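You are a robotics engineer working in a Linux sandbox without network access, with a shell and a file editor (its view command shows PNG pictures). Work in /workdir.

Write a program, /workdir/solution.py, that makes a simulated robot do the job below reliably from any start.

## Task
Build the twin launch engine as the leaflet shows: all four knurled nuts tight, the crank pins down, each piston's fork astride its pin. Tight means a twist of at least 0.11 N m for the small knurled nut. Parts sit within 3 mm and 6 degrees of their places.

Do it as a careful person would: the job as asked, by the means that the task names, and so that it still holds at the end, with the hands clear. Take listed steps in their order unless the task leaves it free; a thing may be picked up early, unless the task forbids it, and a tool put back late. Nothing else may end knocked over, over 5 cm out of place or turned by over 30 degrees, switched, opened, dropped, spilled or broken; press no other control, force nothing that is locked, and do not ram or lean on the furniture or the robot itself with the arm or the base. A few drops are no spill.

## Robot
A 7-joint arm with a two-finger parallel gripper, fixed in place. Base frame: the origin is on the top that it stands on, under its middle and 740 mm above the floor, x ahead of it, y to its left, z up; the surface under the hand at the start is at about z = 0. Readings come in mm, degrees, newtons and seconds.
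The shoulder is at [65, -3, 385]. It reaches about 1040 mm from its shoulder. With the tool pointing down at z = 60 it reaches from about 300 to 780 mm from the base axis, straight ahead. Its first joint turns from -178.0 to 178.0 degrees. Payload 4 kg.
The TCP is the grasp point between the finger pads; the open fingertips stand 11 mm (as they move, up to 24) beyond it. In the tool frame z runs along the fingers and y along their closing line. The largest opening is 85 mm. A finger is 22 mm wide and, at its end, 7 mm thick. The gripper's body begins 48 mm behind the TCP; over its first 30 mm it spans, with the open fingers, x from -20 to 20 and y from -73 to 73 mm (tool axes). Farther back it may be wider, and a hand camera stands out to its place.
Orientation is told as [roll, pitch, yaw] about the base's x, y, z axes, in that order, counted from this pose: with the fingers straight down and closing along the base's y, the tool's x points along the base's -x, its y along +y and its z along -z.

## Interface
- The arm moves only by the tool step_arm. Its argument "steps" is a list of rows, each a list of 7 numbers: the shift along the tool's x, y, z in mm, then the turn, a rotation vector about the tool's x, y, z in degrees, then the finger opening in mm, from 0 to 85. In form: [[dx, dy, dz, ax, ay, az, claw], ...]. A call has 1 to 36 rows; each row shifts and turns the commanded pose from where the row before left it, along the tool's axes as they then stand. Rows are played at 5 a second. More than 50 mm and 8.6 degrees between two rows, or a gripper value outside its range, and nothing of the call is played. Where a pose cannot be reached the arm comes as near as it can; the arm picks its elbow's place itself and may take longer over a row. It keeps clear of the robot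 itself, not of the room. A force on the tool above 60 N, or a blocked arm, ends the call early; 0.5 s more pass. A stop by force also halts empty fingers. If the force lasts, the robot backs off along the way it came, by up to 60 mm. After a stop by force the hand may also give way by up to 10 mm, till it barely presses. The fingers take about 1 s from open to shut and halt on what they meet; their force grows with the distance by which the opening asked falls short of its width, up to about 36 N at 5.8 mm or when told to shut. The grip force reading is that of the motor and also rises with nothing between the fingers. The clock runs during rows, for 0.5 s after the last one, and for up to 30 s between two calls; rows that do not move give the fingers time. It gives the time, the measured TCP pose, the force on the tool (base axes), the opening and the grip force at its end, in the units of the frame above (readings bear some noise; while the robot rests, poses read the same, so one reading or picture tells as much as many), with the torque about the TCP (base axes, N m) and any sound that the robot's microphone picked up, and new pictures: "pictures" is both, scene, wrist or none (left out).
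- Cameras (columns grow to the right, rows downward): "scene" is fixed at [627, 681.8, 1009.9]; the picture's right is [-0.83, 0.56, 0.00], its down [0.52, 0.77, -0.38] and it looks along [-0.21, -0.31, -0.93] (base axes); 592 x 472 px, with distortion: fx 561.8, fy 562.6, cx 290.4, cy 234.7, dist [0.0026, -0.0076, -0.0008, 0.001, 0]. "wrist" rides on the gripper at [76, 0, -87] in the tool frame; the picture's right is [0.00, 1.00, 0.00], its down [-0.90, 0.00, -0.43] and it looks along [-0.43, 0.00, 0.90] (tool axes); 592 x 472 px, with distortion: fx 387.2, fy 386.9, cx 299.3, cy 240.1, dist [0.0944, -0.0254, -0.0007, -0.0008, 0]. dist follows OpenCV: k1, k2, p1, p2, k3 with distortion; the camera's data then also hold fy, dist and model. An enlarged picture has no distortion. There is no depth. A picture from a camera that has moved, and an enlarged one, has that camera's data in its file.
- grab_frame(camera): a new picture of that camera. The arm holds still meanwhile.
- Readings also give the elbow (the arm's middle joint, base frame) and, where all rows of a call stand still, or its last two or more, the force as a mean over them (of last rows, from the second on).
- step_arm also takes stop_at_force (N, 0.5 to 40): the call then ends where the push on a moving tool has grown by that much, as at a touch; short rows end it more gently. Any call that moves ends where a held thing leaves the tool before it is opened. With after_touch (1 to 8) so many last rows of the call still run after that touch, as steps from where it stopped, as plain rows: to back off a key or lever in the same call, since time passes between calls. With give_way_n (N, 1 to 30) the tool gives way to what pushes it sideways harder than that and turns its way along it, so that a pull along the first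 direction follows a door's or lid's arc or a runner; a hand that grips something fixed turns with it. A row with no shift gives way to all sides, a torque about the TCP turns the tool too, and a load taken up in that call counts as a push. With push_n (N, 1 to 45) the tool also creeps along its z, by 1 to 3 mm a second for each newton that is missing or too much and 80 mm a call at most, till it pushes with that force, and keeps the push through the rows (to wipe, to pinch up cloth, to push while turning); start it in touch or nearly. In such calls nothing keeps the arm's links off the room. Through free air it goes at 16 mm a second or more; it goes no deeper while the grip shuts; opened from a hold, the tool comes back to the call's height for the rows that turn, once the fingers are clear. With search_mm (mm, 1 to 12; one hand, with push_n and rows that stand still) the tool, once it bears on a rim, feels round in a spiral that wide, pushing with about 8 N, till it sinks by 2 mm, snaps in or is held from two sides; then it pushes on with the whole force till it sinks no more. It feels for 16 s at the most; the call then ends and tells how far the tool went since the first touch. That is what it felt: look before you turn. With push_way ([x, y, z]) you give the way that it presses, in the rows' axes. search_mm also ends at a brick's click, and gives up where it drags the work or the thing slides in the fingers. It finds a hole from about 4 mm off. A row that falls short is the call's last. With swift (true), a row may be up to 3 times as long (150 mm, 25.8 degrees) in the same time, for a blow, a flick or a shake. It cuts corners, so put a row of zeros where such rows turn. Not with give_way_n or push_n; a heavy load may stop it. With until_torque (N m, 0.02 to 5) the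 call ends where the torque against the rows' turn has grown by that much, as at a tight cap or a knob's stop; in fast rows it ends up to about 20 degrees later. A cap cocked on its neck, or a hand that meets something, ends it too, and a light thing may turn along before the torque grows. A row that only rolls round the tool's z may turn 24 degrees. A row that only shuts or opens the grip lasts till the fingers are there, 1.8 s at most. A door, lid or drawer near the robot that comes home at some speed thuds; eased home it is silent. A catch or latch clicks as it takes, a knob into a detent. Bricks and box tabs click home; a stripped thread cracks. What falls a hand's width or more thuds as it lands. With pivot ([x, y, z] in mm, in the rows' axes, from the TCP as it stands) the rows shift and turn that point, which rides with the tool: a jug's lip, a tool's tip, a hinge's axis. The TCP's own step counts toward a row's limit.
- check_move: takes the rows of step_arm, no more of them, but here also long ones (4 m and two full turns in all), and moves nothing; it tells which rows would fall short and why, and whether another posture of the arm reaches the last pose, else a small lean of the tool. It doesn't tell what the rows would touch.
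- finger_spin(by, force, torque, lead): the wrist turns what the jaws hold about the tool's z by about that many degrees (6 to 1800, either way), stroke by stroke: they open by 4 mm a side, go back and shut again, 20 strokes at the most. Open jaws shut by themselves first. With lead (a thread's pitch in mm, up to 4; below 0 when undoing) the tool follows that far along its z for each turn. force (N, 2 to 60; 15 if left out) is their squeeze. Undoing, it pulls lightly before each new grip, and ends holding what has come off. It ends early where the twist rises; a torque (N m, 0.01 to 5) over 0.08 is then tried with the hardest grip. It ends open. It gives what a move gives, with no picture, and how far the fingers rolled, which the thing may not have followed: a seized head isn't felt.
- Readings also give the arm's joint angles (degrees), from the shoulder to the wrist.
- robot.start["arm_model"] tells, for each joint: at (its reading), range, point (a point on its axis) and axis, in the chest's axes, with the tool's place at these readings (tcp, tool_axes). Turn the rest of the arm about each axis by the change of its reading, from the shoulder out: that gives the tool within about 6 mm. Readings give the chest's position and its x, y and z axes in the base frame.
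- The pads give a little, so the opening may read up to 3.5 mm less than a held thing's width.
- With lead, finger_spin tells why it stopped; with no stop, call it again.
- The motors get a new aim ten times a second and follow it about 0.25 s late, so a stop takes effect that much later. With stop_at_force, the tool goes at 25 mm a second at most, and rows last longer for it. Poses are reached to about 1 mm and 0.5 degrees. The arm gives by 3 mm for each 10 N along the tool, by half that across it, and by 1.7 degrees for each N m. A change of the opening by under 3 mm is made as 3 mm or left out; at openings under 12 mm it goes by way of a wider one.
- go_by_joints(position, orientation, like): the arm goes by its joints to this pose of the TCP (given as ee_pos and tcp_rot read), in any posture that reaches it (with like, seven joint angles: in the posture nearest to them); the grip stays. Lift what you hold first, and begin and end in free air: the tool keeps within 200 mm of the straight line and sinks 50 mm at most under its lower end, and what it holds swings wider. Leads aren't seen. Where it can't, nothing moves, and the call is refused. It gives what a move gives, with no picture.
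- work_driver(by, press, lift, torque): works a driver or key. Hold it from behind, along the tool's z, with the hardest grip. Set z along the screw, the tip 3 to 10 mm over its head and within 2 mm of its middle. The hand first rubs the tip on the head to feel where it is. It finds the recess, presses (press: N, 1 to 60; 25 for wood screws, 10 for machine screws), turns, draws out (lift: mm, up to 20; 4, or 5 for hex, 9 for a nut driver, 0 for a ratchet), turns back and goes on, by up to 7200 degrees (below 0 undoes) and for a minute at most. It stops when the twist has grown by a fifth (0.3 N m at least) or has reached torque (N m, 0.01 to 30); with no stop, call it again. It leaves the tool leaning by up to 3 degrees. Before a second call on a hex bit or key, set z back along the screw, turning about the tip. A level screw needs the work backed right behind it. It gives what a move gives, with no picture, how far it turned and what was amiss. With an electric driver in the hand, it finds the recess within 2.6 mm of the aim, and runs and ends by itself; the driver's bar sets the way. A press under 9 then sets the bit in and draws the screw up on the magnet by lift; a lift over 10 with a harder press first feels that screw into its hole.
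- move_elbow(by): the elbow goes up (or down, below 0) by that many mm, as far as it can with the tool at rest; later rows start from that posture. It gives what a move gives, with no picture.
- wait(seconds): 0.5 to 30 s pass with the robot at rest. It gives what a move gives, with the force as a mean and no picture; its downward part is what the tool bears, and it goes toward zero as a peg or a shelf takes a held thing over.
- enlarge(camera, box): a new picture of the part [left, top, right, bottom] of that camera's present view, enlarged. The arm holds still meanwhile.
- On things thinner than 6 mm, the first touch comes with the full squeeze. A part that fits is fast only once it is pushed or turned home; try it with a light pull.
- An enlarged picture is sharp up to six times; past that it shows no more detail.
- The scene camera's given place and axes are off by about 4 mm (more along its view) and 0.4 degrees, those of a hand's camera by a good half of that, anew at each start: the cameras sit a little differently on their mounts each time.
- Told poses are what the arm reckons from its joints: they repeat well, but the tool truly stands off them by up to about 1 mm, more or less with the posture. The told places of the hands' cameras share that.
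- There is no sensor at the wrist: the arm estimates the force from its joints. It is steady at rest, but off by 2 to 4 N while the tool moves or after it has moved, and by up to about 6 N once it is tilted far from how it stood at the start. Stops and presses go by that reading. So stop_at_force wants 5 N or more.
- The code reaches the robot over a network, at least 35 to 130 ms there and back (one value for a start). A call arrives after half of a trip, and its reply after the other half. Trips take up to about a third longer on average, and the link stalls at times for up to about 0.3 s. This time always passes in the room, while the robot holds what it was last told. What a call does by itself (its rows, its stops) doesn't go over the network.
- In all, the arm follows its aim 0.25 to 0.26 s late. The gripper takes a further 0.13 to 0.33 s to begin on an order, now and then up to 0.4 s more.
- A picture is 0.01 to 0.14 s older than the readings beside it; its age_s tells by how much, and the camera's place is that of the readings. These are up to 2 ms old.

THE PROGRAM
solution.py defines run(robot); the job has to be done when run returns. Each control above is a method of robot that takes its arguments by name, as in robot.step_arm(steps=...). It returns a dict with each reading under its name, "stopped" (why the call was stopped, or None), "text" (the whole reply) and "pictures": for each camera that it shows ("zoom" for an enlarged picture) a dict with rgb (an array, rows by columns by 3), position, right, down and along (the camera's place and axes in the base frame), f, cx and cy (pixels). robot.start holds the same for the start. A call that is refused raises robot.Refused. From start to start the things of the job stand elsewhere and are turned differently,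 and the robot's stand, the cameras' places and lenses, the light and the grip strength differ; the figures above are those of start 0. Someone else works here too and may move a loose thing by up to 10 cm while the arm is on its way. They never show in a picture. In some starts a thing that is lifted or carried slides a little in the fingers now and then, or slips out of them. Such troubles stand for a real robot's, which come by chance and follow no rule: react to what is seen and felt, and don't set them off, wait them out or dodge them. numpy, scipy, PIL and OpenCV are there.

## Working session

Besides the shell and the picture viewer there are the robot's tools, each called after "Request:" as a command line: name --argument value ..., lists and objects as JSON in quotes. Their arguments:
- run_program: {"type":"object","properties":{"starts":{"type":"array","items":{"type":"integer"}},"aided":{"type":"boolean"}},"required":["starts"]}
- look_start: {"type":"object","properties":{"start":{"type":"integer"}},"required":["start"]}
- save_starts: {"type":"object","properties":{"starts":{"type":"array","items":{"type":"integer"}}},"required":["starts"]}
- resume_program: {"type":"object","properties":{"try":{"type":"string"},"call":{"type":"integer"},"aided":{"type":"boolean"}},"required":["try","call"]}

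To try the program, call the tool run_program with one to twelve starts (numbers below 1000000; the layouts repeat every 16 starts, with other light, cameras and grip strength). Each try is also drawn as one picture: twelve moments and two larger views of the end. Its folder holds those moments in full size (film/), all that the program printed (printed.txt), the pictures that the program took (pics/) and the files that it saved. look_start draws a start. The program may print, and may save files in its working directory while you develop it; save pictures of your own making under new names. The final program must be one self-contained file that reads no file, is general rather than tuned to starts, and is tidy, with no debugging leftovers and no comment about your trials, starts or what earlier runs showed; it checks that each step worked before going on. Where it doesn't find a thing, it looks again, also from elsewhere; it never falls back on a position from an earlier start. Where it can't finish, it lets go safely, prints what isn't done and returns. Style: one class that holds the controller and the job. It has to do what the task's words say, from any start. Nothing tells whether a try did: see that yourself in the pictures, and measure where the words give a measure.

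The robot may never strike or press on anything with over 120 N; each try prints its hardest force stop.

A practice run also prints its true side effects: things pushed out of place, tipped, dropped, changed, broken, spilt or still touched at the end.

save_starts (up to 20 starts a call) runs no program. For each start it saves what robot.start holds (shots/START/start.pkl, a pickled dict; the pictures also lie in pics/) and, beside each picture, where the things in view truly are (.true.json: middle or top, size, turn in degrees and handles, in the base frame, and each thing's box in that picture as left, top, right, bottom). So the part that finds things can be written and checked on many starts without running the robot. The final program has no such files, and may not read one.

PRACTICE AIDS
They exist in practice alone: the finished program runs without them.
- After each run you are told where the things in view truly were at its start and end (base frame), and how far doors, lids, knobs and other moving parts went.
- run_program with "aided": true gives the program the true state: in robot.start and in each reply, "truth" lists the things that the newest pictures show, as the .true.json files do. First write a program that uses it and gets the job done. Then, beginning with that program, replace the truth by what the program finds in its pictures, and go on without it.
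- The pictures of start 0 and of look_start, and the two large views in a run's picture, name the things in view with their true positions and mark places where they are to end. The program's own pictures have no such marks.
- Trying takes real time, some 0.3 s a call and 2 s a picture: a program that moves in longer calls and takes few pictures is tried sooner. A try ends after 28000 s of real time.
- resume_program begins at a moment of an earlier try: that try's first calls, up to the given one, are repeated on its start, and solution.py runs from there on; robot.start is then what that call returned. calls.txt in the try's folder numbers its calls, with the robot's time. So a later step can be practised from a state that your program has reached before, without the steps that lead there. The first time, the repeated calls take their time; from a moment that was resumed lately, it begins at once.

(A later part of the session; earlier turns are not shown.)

```bash
cd /workdir; cat src/70_job.py
```

```text
    # ------------------------------------------------------------ planning grips

    def standoff(self, thing, tool):
        """How far the tool backs off along itself till its fingertips are clear of a part."""
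        return fingertip(20) + 12 - within(tool, carry(thing.pose, thing.shape.edges))[:, 2].min()

    def out_of_sight(self, thing, tool):
        """Whether other things hide most of a part from the hand camera at a tool pose."""
        points = carry(thing.pose, thing.shape.points[::1 + len(thing.shape.points) // 40])
        return blocked(Record(pose=tool @ CAMERA, blockers=[]), points, self.others(thing)).mean() > 0.7

    def rate_pick(self, thing, tool, width):
        """The cost and the opening for taking a part at a tool pose, or None."""
        closed = hand_shape(round(width))
        least = self.hand_room(tool, width, thing)
        if least < 0.6 or distance(thing.shape, within(thing.pose, carry(tool, closed.probes))).min() < -0.9:
            return None
        reached = self.posture(tool)
        back = self.standoff(thing, tool)
        if not reached or not self.posture(tool @ shift(0, 0, -back)) or not postures(shift(0, 0, 25) @ tool):
            return None
        cost, options = reached[0] + 4 * self.out_of_sight(thing, tool @ shift(0, 0, -back)), []
        for spare in (12, 7, 4):
            opening = min(width + spare, FULL_OPENING)
            room = least
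            for step in np.linspace(0, back, 2 + int(back / 12)):
                if room > 0.5:
                    room = min(room, self.hand_room(tool @ shift(0, 0, -step), opening))
            if room > 0.5:
                options.append((cost + 2.5 / room, opening))
                if room > min(least, spare / 2) - 1:
                    break
        return min(options, default=None)

    def fitting(self, thing, seat, grasp, width, short=0.0):
        """The cost and the part's pose on the engine for the handiest way to fit what is so held, or None.

        The hand needs room till the part is at most so far short of its seat.
        """
        options = []
        back = -self.way_to(seat) * (seat.entries[0] + 12)
        poses = shift(0, 0, seat.proud) @ seat.pose @ PARTS[seat.kind].alike
        tools = self.bed.pose @ poses @ inverse(grasp)
        tilts, slants = tilt_of(tools), tilt_of(tools @ CAMERA)
        for number in np.flatnonzero((tilts < tilts.min() + 5) & (slants < 58)):
            tool = shift(0, 0, short) @ tools[number]
            reached = self.posture(tool)
            if reached and self.posture(shift(*back) @ tool):
                room = self.hand_room(tool, width + 6, thing)
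                for clear, spare in ((tool, 0), (shift(*back / 2) @ tool, 0), (shift(*back) @ tool, 0),
                                     (tool @ shift(0, 0, -20), 6)):
                    if room > 0.5:
                        room = min(room, self.hand_room(clear, width + spare, thing))
                if room > 0.5:
                    awkward = tilts[number] / 25 + (max(0, slants[number] - 30) / 25) ** 2 + abs(reached[1][6]) / 200
                    options.append((reached[0] + awkward + 1.5 / room, poses[number]))
        return min(options, key=lambda option: option[0], default=None)

    @staticmethod
    def restings(kind, grasp, width, rests=None):
        """Ways to set down what is so held: costs, and tool poses over the origin of a level top."""
        hand, options = hand_shape(round(min(width + 6, FULL_OPENING))), []
        for tool in [FINGERS_DOWN @ turn(Y, tilt) for tilt in range(-65, 66, 5)]:
            points = carry(tool @ grasp, SHAPES[kind].edges)
            tool = shift(*-points.mean(0)[:2], -points[:, 2].min()) @ tool
            drop = max(0, 1.2 - (carry(tool, hand.probes)[:, 2] - hand.room).min())
            lean = lean_of(kind, tool @ grasp)
            options += [(cost + 1.5 * abs(lean - wanted) / spare + drop / 2 + tilt_of(tool) / 60,
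                         shift(0, 0, drop) @ tool)
                        for wanted, spare, cost in rests or PARTS[kind].rests
                        if abs(lean - wanted) <= spare and drop < (9 if rests else 4)]
        return sorted(options, key=lambda option: option[0])

    def eased(self, thing, grip, tool, trials):
        """The room and the pose that random trials find near a cramped grip, which may end a little askew."""
        contact, tip, random = carry(tool, grip.contact), fingertip(grip.width), np.random.default_rng(0)
        axis, best = thing.pose[:3, 2], Record(room=-np.inf, tool=tool, width=grip.width, askew=0)
        for size in np.r_[0, np.geomspace(1, 0.15, trials)]:
            twist, (dx, dz) = random.normal(0, 9 * size, 3), random.normal(0, 2 * size, 2)
            trial = shift(*contact) @ turn(twist, 1) @ shift(*-contact) @ best.tool @ shift(dx, 0, dz)
            x, _, z = within(trial, contact)
            askew = (abs(90 - angle_between(trial[:3, 1], axis)) if PARTS[thing.kind].round
                     else angle_between(trial[:3, 1], tool[:3, 1]))
            if abs(x) < 9 and abs(z - grip.contact[2]) < 3 and z < tip - 1.5 and askew * grip.width < 170:
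                room = min(reach_left(trial) / 5, self.hand_room(trial, grip.width, thing),
                           self.hand_room(trial, grip.width + 5)) - askew / 25
                if room > best.room:
                    best = Record(room=room, tool=trial, width=grip.width, askew=askew)
        return best

    @staticmethod
    def choices(thing):
        """The grips on a part that are within reach and not too slanted, the plainest first."""
        part = PARTS[thing.kind]
        tools = thing.pose @ part.alike[:, None] @ np.array([grip.pose for grip in part.grips])
        priors = tilt_of(tools) / 30 + 3 * np.abs(tools[..., 2, 1]) + [grip.cost for grip in part.grips]
        usable = (tilt_of(tools) < 68) & (reach_left(tools) > 0)
        usable[1:, [grip.single for grip in part.grips]] = False
        found = [Record(prior=priors[alike, number], number=number, grip=part.grips[number], tool=tools[alike, number])
                 for alike, number in np.argwhere(usable)]
        return sorted(found, key=lambda choice: choice.prior)

    def best_grip(self, thing, seat, sequels):
        """The handiest of the grips that can put a part on a seat or, with no seat given, set it down.

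        How each grip goes on from there is kept in sequels.
        """
        found = []
        for choice in self.choices(thing):
            grip, number = choice.grip, choice.number
            if choice.prior > min([plan.cost - 1 for plan in found] + [20]):
                break
            if number not in sequels:
                grasp = inverse(grip.pose)
                sequels[number] = (self.fitting(thing, seat, grasp, grip.width) if seat else
                                   next(iter(self.restings(thing.kind, grasp, grip.width)), None))
            least = sequels[number] and choice.prior + sequels[number][0]
            if sequels[number] and sum(plan.least < least + 0.5 for plan in found) < 40:
                rated = self.rate_pick(thing, choice.tool, grip.width)
                if rated:
                    found.append(Record(least=least, cost=least + rated[0], tool=choice.tool, width=grip.width,
                                        opening=rated[1], direct=seat is not None))
        return min(found, key=lambda plan: plan.cost, default=None)

    def cramped_grip(self, thing):
        """Any grip that gets a part out of a tight spot."""
        choices = self.choices(thing)
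        roomiest = sorted(choices[::1 + len(choices) // 400], key=lambda c: -self.eased(thing, c.grip, c.tool, 0).room)
        for plan in sorted((self.eased(thing, c.grip, c.tool, 500) for c in roomiest[:6]), key=lambda plan: -plan.room):
            rated = self.rate_pick(thing, plan.tool, plan.width)
            if rated:
                plan.cost, plan.opening, plan.direct = *rated, False
                return plan
        return None

    def plan(self, thing, seat):
        """The best grip on a part: one that can fit it on the seat, or else one that can set it down more handily."""
        return seat and self.best_grip(thing, seat, {}) or self.best_grip(thing, None, {}) or self.cramped_grip(thing)

    # ------------------------------------------------------------ taking and letting go

    def reach(self, goal):
        """Travels to a pose; one that it cannot get to is left out of the next plans."""
        if not self.travel(goal):
            self.barred.append(goal)
            raise InterruptedError("the arm found no free way")

    def grip(self, thing, tool, width, opening):
        """Shuts the fingers on a part, at a tool pose that a last look corrects if the part shows from there."""
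        grip = inverse(thing.pose) @ tool
        back = shift(0, 0, -self.standoff(thing, tool))
        self.set_claw(opening)
        self.reach(tool @ back)
        view = self.snap_thing(thing, 6)
        seen = judge([view], thing.shape, thing.pose, self.others(thing), self.wood, leeway((3, 3, 0.01), 0.01), COARSE)
        log("  pre", seen.score, seen.colour, seen.pose[:3, 3] - thing.pose[:3, 3])
        if self.out_of_sight(thing, self.tool):
            seen.pose = thing.pose
        elif seen.worth < 0.17 or length(seen.pose[:3, 3] - thing.pose[:3, 3]) > 3:
            self.lose(thing, "is no longer where it was")
        goal = seen.pose @ grip @ inverse(view.tool) @ self.tool
        if self.move(goal, 5, stop_at_force=12):
            self.set_claw(0)
            self.width = width
            log("  closed", self.opening, width, self.reply["finger_force"])
            if self.grip_holds():
                self.held, self.grasp = thing, inverse(grip)
                return
            self.set_claw(opening)
        self.move(goal @ back)
        raise InterruptedError(f"the fingers did not get hold of the {thing.kind}")

    def lift(self):
        """Lifts the held part clear of the holder or the place that it stood in."""
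        thing = self.held
        stowed = self.room(carry(shift(0, 0, 12) @ thing.pose, thing.shape.points)).min() < 2
        if not self.move(shift(0, 0, 22 + 10 * stowed) @ self.aim, 3, stop_at_force=25):
            raise InterruptedError(f"the {thing.kind} is caught on something")
        self.look_in_hand()

    def look_in_hand(self):
        """Measures how the held part sits in the fingers, where it may have slid. Tells whether it could."""
        thing = self.held
        view = self.snap_thing(thing, 8)
        pads, tip = leeway((3, 0.3, 3), (0.6, 8, 0.6), view.tool[:3, :3]), shift(0, 0, fingertip(self.width) - 4)
        if thing.kind in ("piston", "pillar"):
            pads = pads + end_on(view, thing)
        slides = sorted(grid([0, -5, 5], [0, 5, 10], [0, -8, 8, -20, 20]), key=lambda slide: length(slide / (5, 5, 8)))
        best = None
        for x, z, angle in slides:
            start = view.tool @ tip @ shift(x, 0, z) @ turn(Y, angle) @ inverse(tip) @ self.grasp
            found = judge([view], thing.shape, start, self.others(thing), self.wood, pads, COARSE)
            best = found if best is None or found.worth > 1.1 * best.worth else best
            if best.worth > 0.42:
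                break
        grasp = inverse(view.tool) @ best.pose
        log("  hand", self.opening, best.score, best.colour, (x, z, angle), grasp[:3, 3] - self.grasp[:3, 3], turn_vector(grasp[:3, :3] @ self.grasp[:3, :3].T))
        if best.worth > 0.2:
            self.grasp = grasp
        thing.pose = view.tool @ self.grasp
        return best.worth > 0.2

    def let_go(self):
        """Opens the fingers and backs away from the part."""
        thing, self.held = self.held, None
        thing.pose = self.tool @ self.grasp
        spare = next((s for s in (14, 10) if self.hand_room(self.tool, self.width + s, thing) > 1), 6)
        self.set_claw(self.width + spare)
        self.move(self.aim @ shift(0, 0, -self.standoff(thing, self.aim)), 8)

    def parking(self, seat):
        """A tool pose for setting the held part down on the board, handy for its seat if one is given, or None."""
        thing, radius = self.held, self.held.shape.radius
        places = carry(self.kit, grid(np.arange(-340, 341, 15), np.arange(-160, 91, 15), [BOARD_TOP]))
        edge = -solid_distance(box("", 370, (-190, 120), 500), within(self.kit, places))
        free = np.min([edge] + [distance(t.shape, within(t.pose, places + height * Z))
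                                for t in self.others(thing) if t.kind != "board" for height in (5, 40)], 0)
        costs = (60 / np.maximum(free - 0.8 * radius, 1) + np.abs(length(places[:, :2] - SHOULDER[:2]) - 480) / 150
                 + length(places - self.tool[:3, 3]) / 600)
        if self.last_seen is not None:
            costs += 20 * (length((places - self.last_seen)[:, :2]) < 130)
        hold = thing.kind, self.grasp, self.width
        restings = (self.restings(*hold) or self.restings(*hold, ANY_REST))[:3]
        options = [(costs[place] + cost, shift(*places[place]) @ turn(Z, yaw) @ resting)
                   for place in np.argsort(costs)[:60:3] for cost, resting in restings for yaw in range(0, 360, 30)]
        rated, sequels, wanted = [], {}, seat is not None and seat.kind == thing.kind
        enough = 70 if wanted and thing.kind in ("piston", "pillar") else 12
        for cost, tool in sorted(options, key=lambda option: option[0]):
            reached = self.posture(tool)
            if (reached and self.room(carry(tool @ self.grasp, thing.shape.points) + 4 * Z).min() > 3
                    and min(self.hand_room(tool @ shift(0, 0, -back), self.width + 8) for back in (0, 20, 40)) > 0.5):
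                lying = self.new_thing(thing.kind, tool @ self.grasp)
                sequel = wanted and self.best_grip(lying, seat, sequels)
                enough = 12 if sequel else enough
                across, _, upright = np.abs(lying.pose[:3, 2] @ self.kit[:3, :3])
                near_edge = within(self.kit, tool[:3, 3])[1] < -40
                rolls_off = across * (PARTS[thing.kind].round and upright < 0.7 and near_edge)
                rated.append((cost + reached[0] + 3 * rolls_off + (sequel.cost if sequel else 12), tool))
            if len(rated) > enough:
                break
        return min(rated, key=lambda option: option[0], default=(0, None))[1]

    def set_down(self, seat=None):
        """Puts the held part on a free piece of the board."""
        tool, before, edges = self.parking(seat), self.grasp, self.held.shape.edges
        log("  park", tool is not None and within(self.kit, tool[:3, 3]), tool is not None and lean_of(self.held.kind, tool @ self.grasp))
        if tool is None:
            raise InterruptedError(f"there is no room to set the {self.held.kind} down")
        self.reach(shift(0, 0, 25) @ tool)
        self.look_in_hand()
        sunk = carry(tool @ before, edges)[:, 2].min() - carry(tool @ self.grasp, edges)[:, 2].min()
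< truncated lines 253-320 >
...", within(goal, self.tool[:3, 3]), self.reply["ft_force"])
            if (goal[:3, 3] - self.tool[:3, 3]) @ way < max(depth, 0) + 1:
                break
        return (goal[:3, 3] - self.tool[:3, 3]) @ way

    def slide_on(self, seat, place, feel):
        """Takes the held part past its guides, feeling for them if need be. Tells whether it went home."""
        way, goal = self.way_to(seat), self.line_up(seat, place)
        for entry in seat.entries:
            if self.push(goal, way, entry + 3, 4) > entry + 6:
                return False
            goal = self.line_up(seat, place)
            self.move(shift(*-way * (entry + 2)) @ goal, 2, stop_at_force=12)
            past = max(entry - 6, 1)
            if self.push(goal, way, past, 1.2) > past + 2.5:
                if not feel:
                    return False
                self.call("step_arm", steps=[[0] * 7] * 3, push_n=8, search_mm=3,
                          push_way=(way @ self.tool[:3, :3]).tolist())
                self.aim = self.tool
                goal = shift(*way * ((goal[:3, 3] - self.tool[:3, 3]) @ way)) @ self.tool
        self.push(goal, way, 2, 2.5)
        short = self.push(goal, way, -3, 1)
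        log("  home", seat.kind, short, within(goal, self.tool[:3, 3]), self.reply["ft_force"])
        return short < np.clip(entry / 3, 3.5, 6)

    def insert(self, seat, place):
        """Brings the held part to its seat and pushes it home, or else draws it back."""
        way, home = self.way_to(seat), False
        self.reach(shift(*-way * (seat.entries[0] + 12)) @ self.bed.pose @ place @ inverse(self.grasp))
        start = self.aim[:3, 3]
        self.former.append(self.new_thing(seat.kind, self.bed.pose @ place))
        try:
            home = self.slide_on(seat, place, self.held.failures > 1)
        finally:
            if self.held and not home:
                self.move(shift(*way * ((start - self.aim[:3, 3]) @ way)) @ self.aim, 3, stop_at_force=25)
        if not home:
            raise InterruptedError(f"the {seat.kind} did not go home")

    def sight(self, thing):
        """A fit of a part close to the hand, which also tells where it is in the tool's frame."""
        view = self.snap_thing(thing, 7)
        found = judge([view], thing.shape, thing.pose, self.others(thing), self.wood, leeway(2, 3), COARSE)
        found.in_tool = inverse(view.tool) @ found.pose
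        return found

    def turn_nut(self, angle, strokes):
        """Turns the nut between the fingers in strokes, following its thread."""
        rows = angle // 24
        stroke = ([[0, 0, 0, 0, 0, 0, 0]] + [[0, 0, 0.1 * (row % 2), 0, 0, 24, 0] for row in range(rows)]
                  + [[0, 0, 0, 0, 0, 0, self.claw]] + [[0, 0, 0, 0, 0, -24, self.claw]] * rows)
        if not self.call("step_arm", steps=stroke * strokes)["stopped"]:
            self.aim = self.aim @ shift(0, 0, 0.1 * (rows // 2) * strokes)

    def tighten(self, nut, seat):
        """Runs a nut down its stud with the tool on the stud's axis, and tightens it."""
        hold = shift(0, 0, fingertip(17) - 1)
        tools = [shift(*nut.pose[:3, 3] + 18 * Z) @ hold @ turn(Z, yaw) @ FINGERS_DOWN for yaw in range(0, 360, 15)]
        upright = min(tools, key=lambda tool: abs(postures(tool)[0][1][6] - 96) if postures(tool) else np.inf)
        self.set_claw(26)
        self.reach(upright)
        tight, unwound = False, self.joints[6]
        for number in range(12):
            seen = self.sight(nut)
            height = seen.pose[2, 3] - seat.pose[2, 3]
            log("  nut", seen.score, height, seen.in_tool[:3, 3], self.reply["ft_force"])
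            if seen.worth < 0.17:
                self.move(shift(0, 0, 18) @ self.aim)
                self.lose(nut, "is no longer on its stud")
            nut.pose = seen.pose
            if tight:
                break
            self.move(hold @ frame(carry(self.tool, seen.in_tool[:3, 3]), upright[:3, :3]), 5, stop_at_force=10)
            if height > 2.6 and number < 6:
                self.turn_nut(192, 2)
            else:
                tight = "twist" in str(self.call("finger_spin", by=800, lead=PITCH, torque=0.12)["stopped"])
                self.aim = self.tool
                if tight:
                    self.turn_nut(72, 2)
                else:
                    self.move(self.aim @ turn(Z, (self.joints[6] - unwound) / 2))
            nut.pose[2, 3] = self.tool[2, 3] - hold[2, 3]
        self.move(shift(0, 0, 18) @ self.aim)
        if not tight or height > 3.5:
            raise InterruptedError("the nut did not get tight")
        nut.pose = self.bed.pose @ seat.pose

    def measure_crank(self, crank):
        """The crank's seat as close pictures show it, and how far the crank has slid along it and rolled."""
        self.set_claw(FULL_OPENING)
        views = self.close_views(crank)
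        engine = fit(views, self.bed.shape, self.bed.pose, self.others(self.bed), leeway((2, 2, 0.005), 0.01)).pose
        home, bearings = engine @ crank.seat.pose, leeway((3, 0.01, 0.01), (20, 0.01, 0.01), engine[:3, :3])
        starts = [home @ turn(X, roll) for roll in ([0] if self.fitted("piston") else range(0, 360, 30))]
        found = max((fit(views, crank.shape, start, self.others(crank), bearings, COARSE) for start in starts),
                    key=lambda result: result.score)
        place = inverse(home) @ found.pose
        log("  crank", found.score, place[0, 3], np.degrees(np.arctan2(place[2, 1], place[1, 1])), found.extent, within(self.bed.pose, engine[:3, 3]))
        if found.score < 0.25:
            raise InterruptedError("the crank could not be measured")
        crank.pose = found.pose
        return home, place[0, 3], np.degrees(np.arctan2(place[2, 1], place[1, 1]))

    def true_crank(self, most_slid=1.0, most_rolled=3.0):
        """Slides and rolls the crank till it lies centred with its pins down.

        It is held by its sleeve or, once the platform covers that, by the free end of its shaft.
        """
        crank = self.on_seat(SEATS[0])
        width, holds = SHAFT_END_HOLDS if self.fitted("platform") else SLEEVE_HOLDS
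        before, springback = 90, 0
        for _ in range(6):
            home, slid, roll = self.measure_crank(crank)
            if abs(slid) < most_slid and abs(roll) < most_rolled:
                return
            before, springback = roll, springback + 0.7 * roll * (abs(before) < 20 and abs(roll) < 20)
            half, axis = np.clip((roll + springback) / 2, -30, 30), home[:3, 0]
            first, last = home @ shift(slid, 0, 0) @ turn(X, half), home @ turn(X, -half)
            usable = [hold for hold in holds if self.posture(first @ hold) and self.posture(last @ hold)]
            if not usable:
                break
            hold = min(usable, key=lambda hold: self.posture(first @ hold)[0])
            self.grip(crank, first @ hold, width, width + 12)
            start = self.aim @ inverse(hold)
            for share in np.linspace(0, 1, 2 + int(abs(half) / 3))[1:]:
                rolled = turn(axis, -2 * half * share) @ start
                self.move(frame(start[:3, 3] - share * slid * axis, rolled[:3, :3]) @ hold, 10)
            self.let_go()
        raise InterruptedError("the crank could not be set with its pins down")

    # ------------------------------------------------------------ the job

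    def pick_out(self, seat):
        """A loose part for a seat, looked for if need be, and measured."""
        if not self.loose(seat.kind) or self.last_seen is not None:
            self.look_for_missing()
        if not self.loose(seat.kind):
            raise InterruptedError(f"no {seat.kind} was found")
        thing = min(self.loose(seat.kind), key=lambda t: (t.failures, length(t.pose[:3, 3] - self.kit[:3, 3])))
        self.set_claw(FULL_OPENING)
        self.inspect(thing)
        return thing

    def in_the_way(self, thing):
        """The loose part that most hinders the grip that would take a part if it lay alone, or None.

        Where there is no such grip, the part's nearest neighbour counts, as it may lean on that.
        """
        things, self.things = self.things, [t for t in self.things if t is thing or t.seat or t.kind not in PARTS]
        try:
            plan = self.plan(thing, None)
        finally:
            self.things = things
        points = (carry(plan.tool, hand_shape(round(plan.opening)).probes) if plan
                  else carry(thing.pose, thing.shape.points))
        gaps = [(distance(t.shape, within(t.pose, points)).min(), t) for t in self.loose() if t is not thing]
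        gap, nearest = min(gaps, key=lambda pair: pair[0], default=(np.inf, None))
        return nearest if gap < 40 else None

    def fetch(self, thing, seat):
        """Picks up a part for a seat, or else a part that is in its way. Tells whether the grip is meant to fit it."""
        plan = self.plan(thing, seat)
        log("plan", plan and (plan.cost, plan.direct, plan.width, plan.opening, angle_between(plan.tool[:3, 2], -Z)))
        thing.failures += 1
        other = plan is None and thing.failures > 1 and self.in_the_way(thing)
        if other:
            self.inspect(other)
            plan = self.plan(other, None)
            thing = other if plan else thing
        if plan is None:
            self.barred = []
            if thing.failures > 2:
                self.doubt(thing, "cannot be gripped where it lies")
            raise InterruptedError(f"the {thing.kind} cannot be gripped where it lies")
        self.grip(thing, plan.tool, plan.width, plan.opening)
        thing.failures = 0
        self.lift()
        return plan.direct

    def sits(self, thing, place, views, plainly=True):
        """Whether the pictures show a part at its place.

        One that shows only in part is held to less: its depth is then uncertain, and it cannot lie under its seat.
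        """
        there, near = (judge(views, thing.shape, start, self.others(thing), self.wood, leeway(2, 3), reaches)
                       for start, reaches in ((place, FINE), (thing.pose, COARSE)))
        best = there if there.worth > 0.88 * near.worth else near
        sunk = 0 if plainly else max(0, place[2, 3] - best.pose[2, 3])
        off, askew = misfit(thing.kind, shift(0, 0, sunk) @ best.pose, place)
        log("  sits", best.worth, best.colour, best.pose[:3, 3] - place[:3, 3], off, askew, there.worth, near.worth, best.extent)
        if plainly:
            return off < 3.5 and best.worth > 0.2 and (askew < 6 or thing.kind == "crank")
        return off < 3.5 and best.worth > 0.14

    def fit_part(self, seat):
        """Puts a part on a seat, or at least sets it down so that it can be gripped more handily."""
        thing, place = self.held or self.pick_out(seat), shift(0, 0, seat.proud) @ seat.pose
        if not self.held:
            off, askew = misfit(seat.kind, thing.pose, self.bed.pose @ seat.pose)
            if off < 2 + seat.proud and askew < 5:
                thing.seat = seat
                return None
            if not self.fetch(thing, seat):
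                return self.set_down(seat)
        if thing.kind != seat.kind:
            return self.set_down()
        thing.failures += 1
        hold = thing, seat, self.grasp, self.width
        chosen = thing.failures < 4 and (self.fitting(*hold) or self.fitting(*hold, seat.drop))
        if not chosen:
            thing.failures = 0
            return self.set_down(seat)
        self.insert(seat, chosen[1])
        self.let_go()
        thing.failures = 0
        view = self.snap_thing(thing, 7)
        if not self.sits(thing, self.sight_engine(seat) @ place, [view]):
            self.set_claw(FULL_OPENING)
            if not self.sits(thing, self.bed.pose @ place, self.close_views(thing)):
                raise InterruptedError(f"the {seat.kind} does not sit right")
        thing.seat, thing.pose, self.barred = seat, self.bed.pose @ place, []

    def step(self, seat):
        """Works at a step of the leaflet. Tells whether it is done."""
        if self.engine_lost:
            self.find_engine()
        if not self.on_seat(seat):
            if seat.kind == "platform" and not self.held:
                self.attempt(self.true_crank, 1.5, 1.5)
            self.fit_part(seat)
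        thing = self.on_seat(seat)
        if thing and seat.kind == "nut":
            self.tighten(thing, seat)
        if thing and seat.kind in ("crank", "wheel"):
            self.true_crank()
        return thing is not None

    def on_seat(self, seat):
        return next((thing for thing in self.things if thing.seat is seat), None)

    def attempt(self, action, *arguments):
        """Tries an action once. Tells whether it ran through and did not say that it is unfinished."""
        try:
            return action(*arguments) is not False
        except (InterruptedError, ValueError, self.robot.Refused) as trouble:
            log("TROUBLE", trouble, _trace(trouble))
            print(f"Setback: {trouble}.")
            return False

    def persist(self, times, action, *arguments):
        return any(self.attempt(action, *arguments) for _ in range(times))

    def misplaced(self):
        """The fitted parts that a last look from three sides does not show on their seats."""
        views, points = [], np.vstack([carry(t.pose, t.shape.points) for t in self.things if t.seat])
        self.set_claw(FULL_OPENING)
        for _ in range(3):
            if self.look_at(points, 330, views):
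                self.call("wait", seconds=0.5)
                views.append(self.snap(points))
        bed = self.bed
        engine = fit(views, bed.shape, bed.pose, self.others(bed), leeway((2, 2, 0.005), 0.3), COARSE).pose
        return [t.kind for t in self.things if t.seat and not self.sits(t, engine @ t.seat.pose, views, False)]

    def stand_back(self):
        """Lets go of what is still held, on the board if it can, and takes the hand clear."""
        if self.held and not self.persist(3, lambda: self.set_down() if self.held else None):
            self.move(shift(0, 0, -self.aim[2, 3]) @ self.aim, 5, stop_at_force=6)
            self.let_go()
        self.rise(400)

    def build(self):
        """Does the whole job, and prints what is not done."""
        undone = list(SEATS)
        if self.persist(3, self.find_kit) and self.persist(3, self.survey):
            while undone and self.persist(12, self.step, undone[0]):
                undone.pop(0)
        if undone:
            print("Not done:", ", ".join(seat.kind for seat in undone))
        else:
            if not self.persist(3, self.true_crank, 2.0):
                print("Not done: setting the crank pins down at the end")
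            self.attempt(lambda: print("Out of place at the last look:", ", ".join(self.misplaced()) or "nothing"))
        self.persist(2, self.stand_back)


def run(robot):
    EngineBuilder(robot).build()
```

```bash
cd /workdir; cat src/25_parts.py src/30_sight.py
```

```text
# ---------------------------------------------------------------- grips and seats

def grips(width, point, across, pitches, depths, offsets=(0, -4, 4, -7, 7), cost=0.0, above=Z, single=False):
    """Tool poses in a part's frame: from above and closing along `across`, then pitched about that.

    The fingertips reach a depth beyond the point, and the pads stand off its middle by an offset.
    A single grip does not repeat with the turns that leave the part alike.
    """
    plain = frame(point, np.array([np.cross(above, across), across, -above]).T)
    return [Record(pose=plain @ turn(Y, pitch) @ shift(offset, 0, depth - fingertip(width)), width=width, single=single,
                   contact=np.array([-offset, 0, fingertip(width) - depth]), cost=cost + abs(offset) / 8 + 0.4 * number)
            for pitch in pitches for number, depth in enumerate(depths) for offset in offsets]


def crank_grips():
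    """By the sleeve; else across a pair of webs, or along both pairs on the side of the pins."""
    found = []
    for side in BOTH:
        found += grips(19.8, (0, 0, 0), side * Y, (0, -12, 12), (6, 3.5), (0,))
        found += grips(69.8, (0, 0, -12), side * X, range(-90, 91, 6), (5,), (-5.5, 5.5), 1.5, single=True)
        for x, roll in itertools.product((-24, 24), (0, 80, -80)):
            _, across, above = turn(X, roll)[:3, :3].T
            width = 26.7 if roll else 19.6
            found += grips(width, (x, 0, -3.6 * bool(roll)), side * across, (0,), (5,), (0,), 1.5, above, True)
    return found


def piston_grips():
    """By the top of the tail rod; else, only to move it when it lies, anywhere along it."""
    found = []
    for angle in range(0, 180, 15):
        across = carry(turn(Z, angle), Y)
        found += grips(8, (0, 0, 143), across, HALF_TURN, (6, 3), (0, -6, 6), min(angle, 180 - angle) / 90)
        for width, height in ((8, 120), (19.9, 96), (7, 72), (7, 50)):
            found += grips(width, (0, 0, height), across, (-90, 90), (3,), (0,), 2)
    return found


def spins(axis, step, flips=False):
    return np.array([turn(axis, angle) @ flip for angle in np.arange(0, 360, step)
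                     for flip in (np.eye(4), turn(X, 180))[:1 + flips]])


HALF_TURN, FULL_TURN = range(-90, 91, 15), range(-180, 180, 15)
ANY_REST = [(lean, 45, 0) for lean in (0, 90, 180)]

# For each kind of part:
#   axis, round, ends_alike: its main axis, and its symmetry about and along that axis
#   lies, lies_oddly: the pitch of that axis and the roll about it, plainly or against something
#   alike: the turns that leave it as it is, as far as gripping and fitting go
#   rests: the leans of its up axis at which it may be set down, with their tolerance and cost
PARTS = {
    "crank": Record(
        count=1, axis=0, round=False, ends_alike=False, alike=spins(X, 7.5), up=X, rests=[(90, 8, 0)],
        lies=[(0, 0), (0, 78), (0, -78)], lies_oddly=((0, 7, -7, 15, -15, 23, -23, 32, -32), (0, 78, -78)),
        grips=crank_grips()),
    "platform": Record(
        count=1, axis=0, round=False, ends_alike=True, alike=spins(Z, 180, True), up=Z, rests=[(0, 12, 0)],
        lies=[(0, 0)], lies_oddly=((0, 10, 20, 30), (0, 15, -15, 30, -30, 90)),
        grips=[grip for x in (0, -20, 20)
               for grip in grips(56, (x, 0, 0), Y, range(-45, 46, 15), (7, 3), (0, -6, 6), abs(x) / 15)]),
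    "piston": Record(
        count=2, axis=2, round=False, ends_alike=False, alike=spins(Z, 180), up=Z, rests=[(90, 10, 0)],
        lies=[(3, 90)], lies_oddly=((4, -7, 15, -15, 25, -25, 35, -35), (90, 0)),
        grips=piston_grips()),
    "wheel": Record(
        count=1, axis=2, round=True, ends_alike=True, alike=spins(Z, 7.5, True), up=Z, rests=[(90, 4, 0), (0, 10, 6)],
        lies=[(0, 0), (90, 0)], lies_oddly=(range(0, 91, 15), (0,)),
        grips=grips(71.8, (0, 0, 0), Y, HALF_TURN, (8, 5))),
    "pillar": Record(
        count=4, axis=2, round=True, ends_alike=True, alike=spins(Z, 15, True), up=Z, rests=[(90, 10, 0)],
        lies=[(0, 0)], lies_oddly=((0, 10, 20, 30, 42, 55, 90), (0,)),
        grips=grips(12, (0, 0, 30), Y, HALF_TURN, (8, 4, 1.5), (0, -6, 6))
        + [grip for z in (0, 8, 16) for grip in grips(12, (0, 0, z), Y, (-90, 90), (4, 1.5), (0,), 3)]),
    "cylinder": Record(
        count=2, axis=2, round=True, ends_alike=False, alike=spins(Z, 15), up=Z, rests=[(0, 8, 0), (90, 10, 6)],
        lies=[(90, 0), (0, 0)], lies_oddly=(HALF_TURN, (0,)),
        grips=grips(37, (0, 0, 42), Y, FULL_TURN, (9,), (0,)) + grips(37, (0, 0, 19), Y, FULL_TURN, (8,), (0,), 1)),
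    "keep": Record(
        count=2, axis=1, round=False, ends_alike=True, alike=spins(Z, 180), up=Z, rests=[(0, 32, 0), (90, 20, 6)],
        lies=[(0, 0), (0, 90), (0, -90)], lies_oddly=((0, 12, 24), (0, 22, -22, 90, -90, 180)),
        grips=grips(57.7, (0, 0, 0), Y, FULL_TURN, (3.5, 1.5)) + [
            grip for y in (-20, 20, 0) for grip in grips(15.7, (0, y, 0), X, HALF_TURN, (3.5, 1.5), cost=0.5)]),
    "head": Record(
        count=2, axis=2, round=True, ends_alike=False, alike=spins(Z, 15), up=Z, rests=[(0, 25, 0), (90, 45, 6)],
        lies=[(90, 0)], lies_oddly=(HALF_TURN, (0,)),
        grips=grips(18, (0, 0, 16.5), Y, HALF_TURN, (4, 2)) + grips(38, (0, 0, 8.5), Y, FULL_TURN, (5, 2), cost=1)),
    "nut": Record(
        count=4, axis=2, round=True, ends_alike=False, alike=spins(Z, 15), up=Z, rests=[(0, 25, 0), (90, 20, 6)],
        lies=[(90, 0)], lies_oddly=((-90, 0, 45, 68), (0,)),
        grips=grips(16.9, (0, 0, 1), Y, FULL_TURN, (2.6, 4.5))
        + grips(16.9, (0, 0, 1), Y, (-165, 165), (0.5, -0.5), (0, -2, 2), 0.5)),
}


def seat(kind, place, entries, guides, mouth, way=-Z, pose=np.eye(4), proud=0.0):
    """Where a part belongs on the engine, and the way that it goes on.

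    Pushed on, it stays proud of its place by so much; entries tell how far before that it meets its
    guides, and mouth at what height these are best seen. It may drop the last bit by its own weight.
    """
    return Record(kind=kind, pose=shift(*place) @ pose, entries=entries, guides=guides, mouth=mouth, way=way,
                  proud=proud, drop=-way[2] * min(entries[-1] / 4, 5))


PITCH = 0.8
SEATS = ([seat("crank", (0, 0, SHAFT_HEIGHT), [24], ("bed",), 66)]
         + [seat("keep", (62 * a, 0, 71.85), [23], ("bed",), 72) for a in BOTH]
         + [seat("nut", (*at, 83.7), [5.5], ("bed", "keep"), 84, proud=5.5) for at in STUDS]
         + [seat("wheel", (90.8, 0, SHAFT_HEIGHT), [28], ("bed", "keep"), 66, -X, turn(Y, 90))]
         + [seat("pillar", (*at, 84.8), [8], ("bed",), 55) for at in SOCKETS]
         + [seat("platform", (0, 0, 129.3), [8], ("bed", "pillar"), 130)]
         + [seat("cylinder", (24 * a, 0, 127.3), [7], ("platform",), 135) for a in BOTH]
         + [seat("piston", (24 * a, 0, 48), [131, 43], ("platform", "cylinder"), 175) for a in BOTH]
         + [seat("head", (24 * a, 0, 172.3), [25], ("platform", "cylinder"), 175) for a in BOTH])

# Ways to hold the crank in its bearings: its width there, and tool poses in its frame.
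SLEEVE_HOLDS = 19.8, [turn(Z, yaw) @ FINGERS_DOWN @ shift(0, 0, 4 - fingertip(20)) for yaw in (0, 180)]
SHAFT_END_HOLDS = 10.0, [shift(-85.5, 0, 0) @ turn(Y, -lean) @ FINGERS_DOWN @ shift(0, 0, 8 - fingertip(10))
                         for lean in (23, 30, 38, 45)]


def lean_of(kind, pose):
    """The angle between a part's up axis and the vertical."""
    lean = angle_between(pose[:3, :3] @ PARTS[kind].up, Z)
    return min(lean, 180 - lean) if kind == "platform" or PARTS[kind].ends_alike and PARTS[kind].round else lean


def nearest_alike(kind, pose, model):
    """The same part in the same place, with its frame turned as near to the model's as symmetry allows."""
    if kind != "crank":
        pose = max((pose @ alike for alike in PARTS[kind].alike), key=lambda p: (p * model)[:3, :3].sum())
    if PARTS[kind].round:
        x, y, _ = model[:3, 0] @ pose[:3, :3]
        pose = pose @ turn(Z, np.degrees(np.arctan2(y, x)))
    return pose


def misfit(kind, pose, model):
    """How far a part is from a pose, in mm and in degrees."""
    pose, middle = nearest_alike(kind, pose, model), SHAPES[kind].middle * (kind != "crank")
    return length(carry(pose, middle) - carry(model, middle)), length(turn_vector(pose[:3, :3] @ model[:3, :3].T))


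def squared(kind, pose):
    """The pose set exactly upright or flat if it is nearly so, else None."""
    up = pose[2, :3]
    plain = np.eye(3)[np.abs(up).argmax()] * np.sign(up)
    if PARTS[kind].round and abs(up[2]) < 0.5:
        plain = unit(up * (1, 1, 0))
    angle = angle_between(up, plain)
    if angle > 7 or kind == "crank":
        return None
    middle = SHAPES[kind].middle
    return pose @ shift(*middle) @ turn(unit(np.cross(plain, up)), angle) @ shift(*-middle)

# ---------------------------------------------------------------- pictures

def make_view(picture, mount=np.eye(4)):
    """A picture with its camera's pose and the edge data that the fits use."""
    left, _, right = np.linalg.svd(np.array([picture["right"], picture["down"], picture["along"]]).T)
    told = frame(picture["position"], left @ right)
    view = Record(rgb=picture["rgb"], told=told, pose=told @ mount, f=picture["f"], blockers=[],
                  centre=np.array([picture["cx"], picture["cy"]]), size=np.array(picture["rgb"].shape[1::-1]))
    smooth = cv2.GaussianBlur(np.sqrt(view.rgb.astype(np.float32) + 8), (0, 0), 0.9)
    gx, gy = cv2.Sobel(smooth, -1, 1, 0, scale=1 / 8), cv2.Sobel(smooth, -1, 0, 1, scale=1 / 8)
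    view.tensor = np.dstack([(gx * gx - gy * gy).sum(2), 2 * (gx * gy).sum(2)])
    view.noise = max(0.04, float(np.sqrt(np.median((gx * gx + gy * gy).sum(2)))))
    view.gaps = view.tints = None
    return view


def project(view, points):
    local = within(view.pose, points)
    return local[..., :2] / np.maximum(local[..., 2:], 1.0) * view.f + view.centre


def inside(view, pixels, border=3):
    half = (view.size - 1) / 2
    return (np.abs(pixels[..., 0] - half[0]) < half[0] - border) & (np.abs(pixels[..., 1] - half[1]) < half[1] - border)


def pixels_per_mm(view, point):
    return view.f / length(point - view.pose[:3, 3])


def on_level(view, pixels, height):
    """Where the rays through pixels meet a level plane."""
    ways = np.insert((np.asarray(pixels) - view.centre) / view.f, 2, 1, -1) @ view.pose[:3, :3].T
    return view.pose[:3, 3] + ways * (height - view.pose[2, 3]) / np.minimum(ways[..., 2:], -0.05)


def edge_gaps(view):
    """For eight edge directions, each pixel's distance from the nearest such edge."""
    if view.gaps is None:
        strength = np.sqrt(length(view.tensor)) / view.noise
        normal = np.arctan2(view.tensor[..., 1], view.tensor[..., 0]) / 2
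        dx, dy = [(50 * strength * f(normal)).astype(np.int16) for f in (np.cos, np.sin)]
        edges = cv2.Canny(dx, dy, 140, 230, L2gradient=True) > 0
        bins = [edges & (np.cos(2 * (normal - k * np.pi / 8)) > 0.65) for k in range(8)]
        view.gaps = np.stack([4 * np.minimum(cv2.distanceTransform(np.uint8(~b), cv2.DIST_L2, 3), 63.75)
                              for b in bins]).astype(np.uint8)
    return view.gaps


def blocked(view, points, blockers, swell=0.0):
    """Which points are hidden from the camera by the given things or the view's own blockers."""
    result = np.zeros(len(points), bool)
    eye = view.pose[:3, 3]
    for thing, extra in [(t, swell) for t in blockers] + [(t, swell + 1) for t in view.blockers]:
        result |= hidden(thing.shape, within(thing.pose, points), within(thing.pose, eye), extra)
    return result


def seen_edges(view, shape, pose, blockers, spacing=0.0):
    """The points, directions and spacing of the shape's edges that this view can show."""
    spacing = max(spacing, 2 / pixels_per_mm(view, carry(pose, shape.middle)))
    every = int(spacing / shape.step) | 1
    points, ways, shows = outline(shape, within(pose, view.pose[:3, 3]), every)
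    points, ways = carry(pose, points[shows]), ways[shows[0]] @ pose[:3, :3].T
    shows = inside(view, project(view, points))
    shows[shows] = ~blocked(view, points[shows], blockers)
    return points[shows], ways[shows], shape.step * every


def find_edges(view, points, ways, spacing, reach):
    """Looks across each model edge, up to about reach mm, for the picture's three likeliest edges.

    Gives their offsets in mm and strengths, and the way in space that the offsets measure.
    """
    local = within(view.pose, points)
    scale = view.f / np.maximum(local[:, 2], 1.0)
    pixels = project(view, points)
    along = (project(view, points + 0.1 * ways) - pixels) * 10
    normal = unit(along)[:, ::-1] * (-1, 1)
    reach = max(reach * np.median(scale), 1.5)
    steps = np.arange(-int(1.6 * reach) - 2, int(1.6 * reach) + 3)
    at = (pixels[:, None] + steps[:, None] * normal[:, None]).astype(np.float32)
    tensor = cv2.remap(view.tensor, at[..., 0], at[..., 1], cv2.INTER_LINEAR)
    nx, ny = normal[:, :1], normal[:, 1:]
    edge = np.sqrt(np.maximum(tensor[..., 0] * (nx * nx - ny * ny) + tensor[..., 1] * 2 * nx * ny, 0))
    before, here, after = edge[:, :-2], edge[:, 1:-1], edge[:, 2:]
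    offset = steps[1:-1] + np.clip((before - after) / np.minimum(2 * (before - 2 * here + after), -1e-9), -0.5, 0.5)
    contrast = np.maximum(here - 1.5 * view.noise, 0) * ((here >= before) & (here > after))
    strength = contrast / (contrast + 0.25)
    best = np.arange(len(points))[:, None], np.argsort(-strength / (1 + (offset / reach) ** 2), 1)[:, :3]
    across = np.c_[normal, -(normal * local[:, :2]).sum(1) / np.maximum(local[:, 2], 1.0)] @ view.pose[:3, :3].T
    return Record(offset=offset[best] / scale[:, None], strength=strength[best], across=across,
                  extent=spacing * np.minimum(length(along) / scale, 1), blur=np.hypot(0.25, 0.7 / scale))


def best_step(rows, found, prior, strayed, reach):
    """The change of the unknowns that lays most model edges on found ones, tried from many sides.

    Each row tells how an edge point moves across its edge with the unknowns.
    """
    offset, strength, extent, blur = (np.concatenate([getattr(f, name) for f in found])
                                      for name in ("offset", "strength", "extent", "blur"))
    scatter = np.linalg.inv(rows.T @ (rows * extent[:, None]) / (extent.sum() + 1) * 5 / reach ** 2 + prior)
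    steps = np.random.default_rng(0).normal(size=(1 if reach < 0.5 else 16, len(prior)))
    steps = steps @ np.linalg.cholesky(scatter).T * (np.arange(len(steps)) > 0)[:, None]
    for width in reach * np.array([0.6, 0.45, 0.35, 0.25, 0.2, 0.15, 0.15]):
        miss = offset - (steps @ rows.T)[..., None]
        match = strength / (1 + miss ** 2 / (2 * blur ** 2 + width ** 2)[:, None]) ** 2
        share = match ** 3
        miss, match = (miss * share).sum(2) / (share.sum(2) + 1e-30), match.max(2)
        weight = match * extent / blur ** 2
        normal = (rows.T * weight[:, None]) @ rows + prior
        pull = (weight * miss) @ rows - (steps + strayed) @ prior
        steps = steps + np.linalg.solve(normal, pull[..., None])[..., 0]
    best = np.argmax(match @ extent - 0.25 * ((steps + strayed) @ prior * (steps + strayed)).sum(1))
    return Record(step=steps[best], score=match[best] @ extent / (extent.sum() + 10), extent=extent.sum())


def leeway(position, tilt, axes=np.eye(3)):
    """A prior for fit(): how far (mm, degrees) a pose may stray along and about the given axes."""
    spreads = np.r_[np.broadcast_to(position, 3), np.radians(np.broadcast_to(tilt, 3))]
    both = np.kron(np.eye(2), axes)
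    return both @ np.diag(spreads ** -2.0) @ both.T


FREE, LEVEL = leeway(10, 30), leeway(10, (0.02, 0.02, 30))
COARSE, FINE = (4, 2, 1, 0.4), (1.5, 0.8, 0.4)


def end_on(view, thing):
    """A prior that keeps a rod from sliding along itself in a view that can hardly tell whether it has."""
    sight = unit(carry(thing.pose, thing.shape.middle) - view.pose[:3, 3])
    spread = 0.08 + 40 * length(np.cross(sight, thing.pose[:3, 2])) ** 3
    return leeway((np.inf, np.inf, spread), np.inf, thing.pose[:3, :3])


def view_slack(view, point, calibrate):
    """A prior for a view's own shift. It is looser along the view, where a small error of size tells much."""
    way = point - view.pose[:3, 3]
    along = np.outer(unit(way), unit(way))
    return (np.eye(3) - along) / 0.5 ** 2 + along / (0.5 if calibrate else 0.008 * length(way)) ** 2


def fit(views, shape, start, blockers=(), prior=FREE, reaches=FINE, calibrate=False):
    """Moves a shape till its edges lie on the pictures' edges.

    Each of several views may be shifted a little, since the arm stands off its told poses.
    To calibrate, the hand camera's seat on its mount is fitted too.
    """
    common = 12 if calibrate else 6
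    slack = [view_slack(view, start[:3, 3], calibrate) for view in views if len(views) > 1]
    prior = block_diag(prior, *[leeway(2, 0.23)] * calibrate, *slack)
    unknowns = np.zeros(len(prior))
    result = Record(score=0.0, extent=0.0)
    for reach in reaches:
        pose, rows, found = nudged(start, unknowns[:6]), [], []
        for number, view in enumerate(views):
            own = slice(common + 3 * number, common + 3 * number + 3)
            if calibrate:
                view.pose = view.told @ nudged(np.eye(4), unknowns[6:12])
            points, ways, spacing = seen_edges(view, shape, shift(*unknowns[own]) @ pose if slack else pose,
                                               blockers, reach * (1 + calibrate))
            if len(points):
                found.append(find_edges(view, points, ways, spacing, reach))
                across = found[-1].across
                local = across @ view.pose[:3, :3]
                rows.append(np.zeros((len(points), len(unknowns))))
                rows[-1][:, :6] = np.c_[across, np.cross(points - pose[:3, 3], across)]
                if calibrate:
                    rows[-1][:, 6:12] = -np.c_[local, np.cross(within(view.pose, points), local)]
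                if slack:
                    rows[-1][:, own] = across
        if rows:
            result = best_step(np.vstack(rows), found, prior, unknowns, reach)
            unknowns += result.step
    result.pose = nudged(start, unknowns[:6])
    result.mount = nudged(np.eye(4), unknowns[6:12]) if calibrate else None
    return result


def sweep(views, shape, poses, offsets, tolerance, budget=120):
    """Rough edge score of every pose at every offset from it: an array, poses by offsets."""
    poses = np.asarray(poses)
    total, count = np.zeros((len(poses), len(offsets))), np.full((len(poses), 1), 0.3 * budget)
    every = max(1, (len(shape.edges) + len(shape.flanks)) // (2 * budget))
    middle = carry(poses[0], shape.middle)
    for view in views:
        gaps, scale = edge_gaps(view), pixels_per_mm(view, middle)
        worth = np.exp(-0.5 * (np.arange(256) / (4 * max(tolerance * scale, 1))) ** 2).astype(np.float32)
        moves = np.round(project(view, middle + offsets) - project(view, middle)).astype(int) @ (1, view.size[0])
        points, ways, shows = outline(shape, [within(p, view.pose[:3, 3]) for p in poses], every)
        points = points @ poses[:, :3, :3].transpose(0, 2, 1) + poses[:, None, :3, 3]
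        pixels = project(view, points)
        along = project(view, points + ways @ poses[:, :3, :3].transpose(0, 2, 1)) - pixels
        bins = np.round(np.arctan2(along[..., 0], -along[..., 1]) * 8 / np.pi).astype(int) % 8
        places = np.round(pixels).astype(int) @ (1, view.size[0]) + bins * view.size.prod()
        weights = np.float32(length(along) / scale * shows * inside(view, pixels))
        count += weights.sum(1, keepdims=True)
        for number, weight in enumerate(weights):
            used = weight > 0
            total[number] += weight[used] @ worth.take(gaps.take(places[number, used, None] + moves, mode="clip"))
    return total / count


def best_of(scores, poses, offsets, count):
    """The best offset of each of the count best poses."""
    return [shift(*offsets[scores[k].argmax()]) @ poses[k] for k in np.argsort(-scores.max(1))[:count]]


def red_patches(view, height):
    """The middles of the picture's maroon patches on a level plane, the largest first."""
    red, green, blue = np.moveaxis(cv2.blur(view.rgb, (3, 3)).astype(float), 2, 0)
    labels, count = ndimage.label(ndimage.binary_closing((red > 1.7 * green + 8) & (red > 1.5 * blue), iterations=2))
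    patches = []
    for number in range(1, count + 1):
        pixels = np.argwhere(labels == number)[:, ::-1]
        middle = on_level(view, pixels.mean(0), height)
        patches.append((len(pixels) / pixels_per_mm(view, middle) ** 2, middle))
    return [middle for area, middle in sorted(patches, key=lambda patch: -patch[0]) if area > 1500]
```

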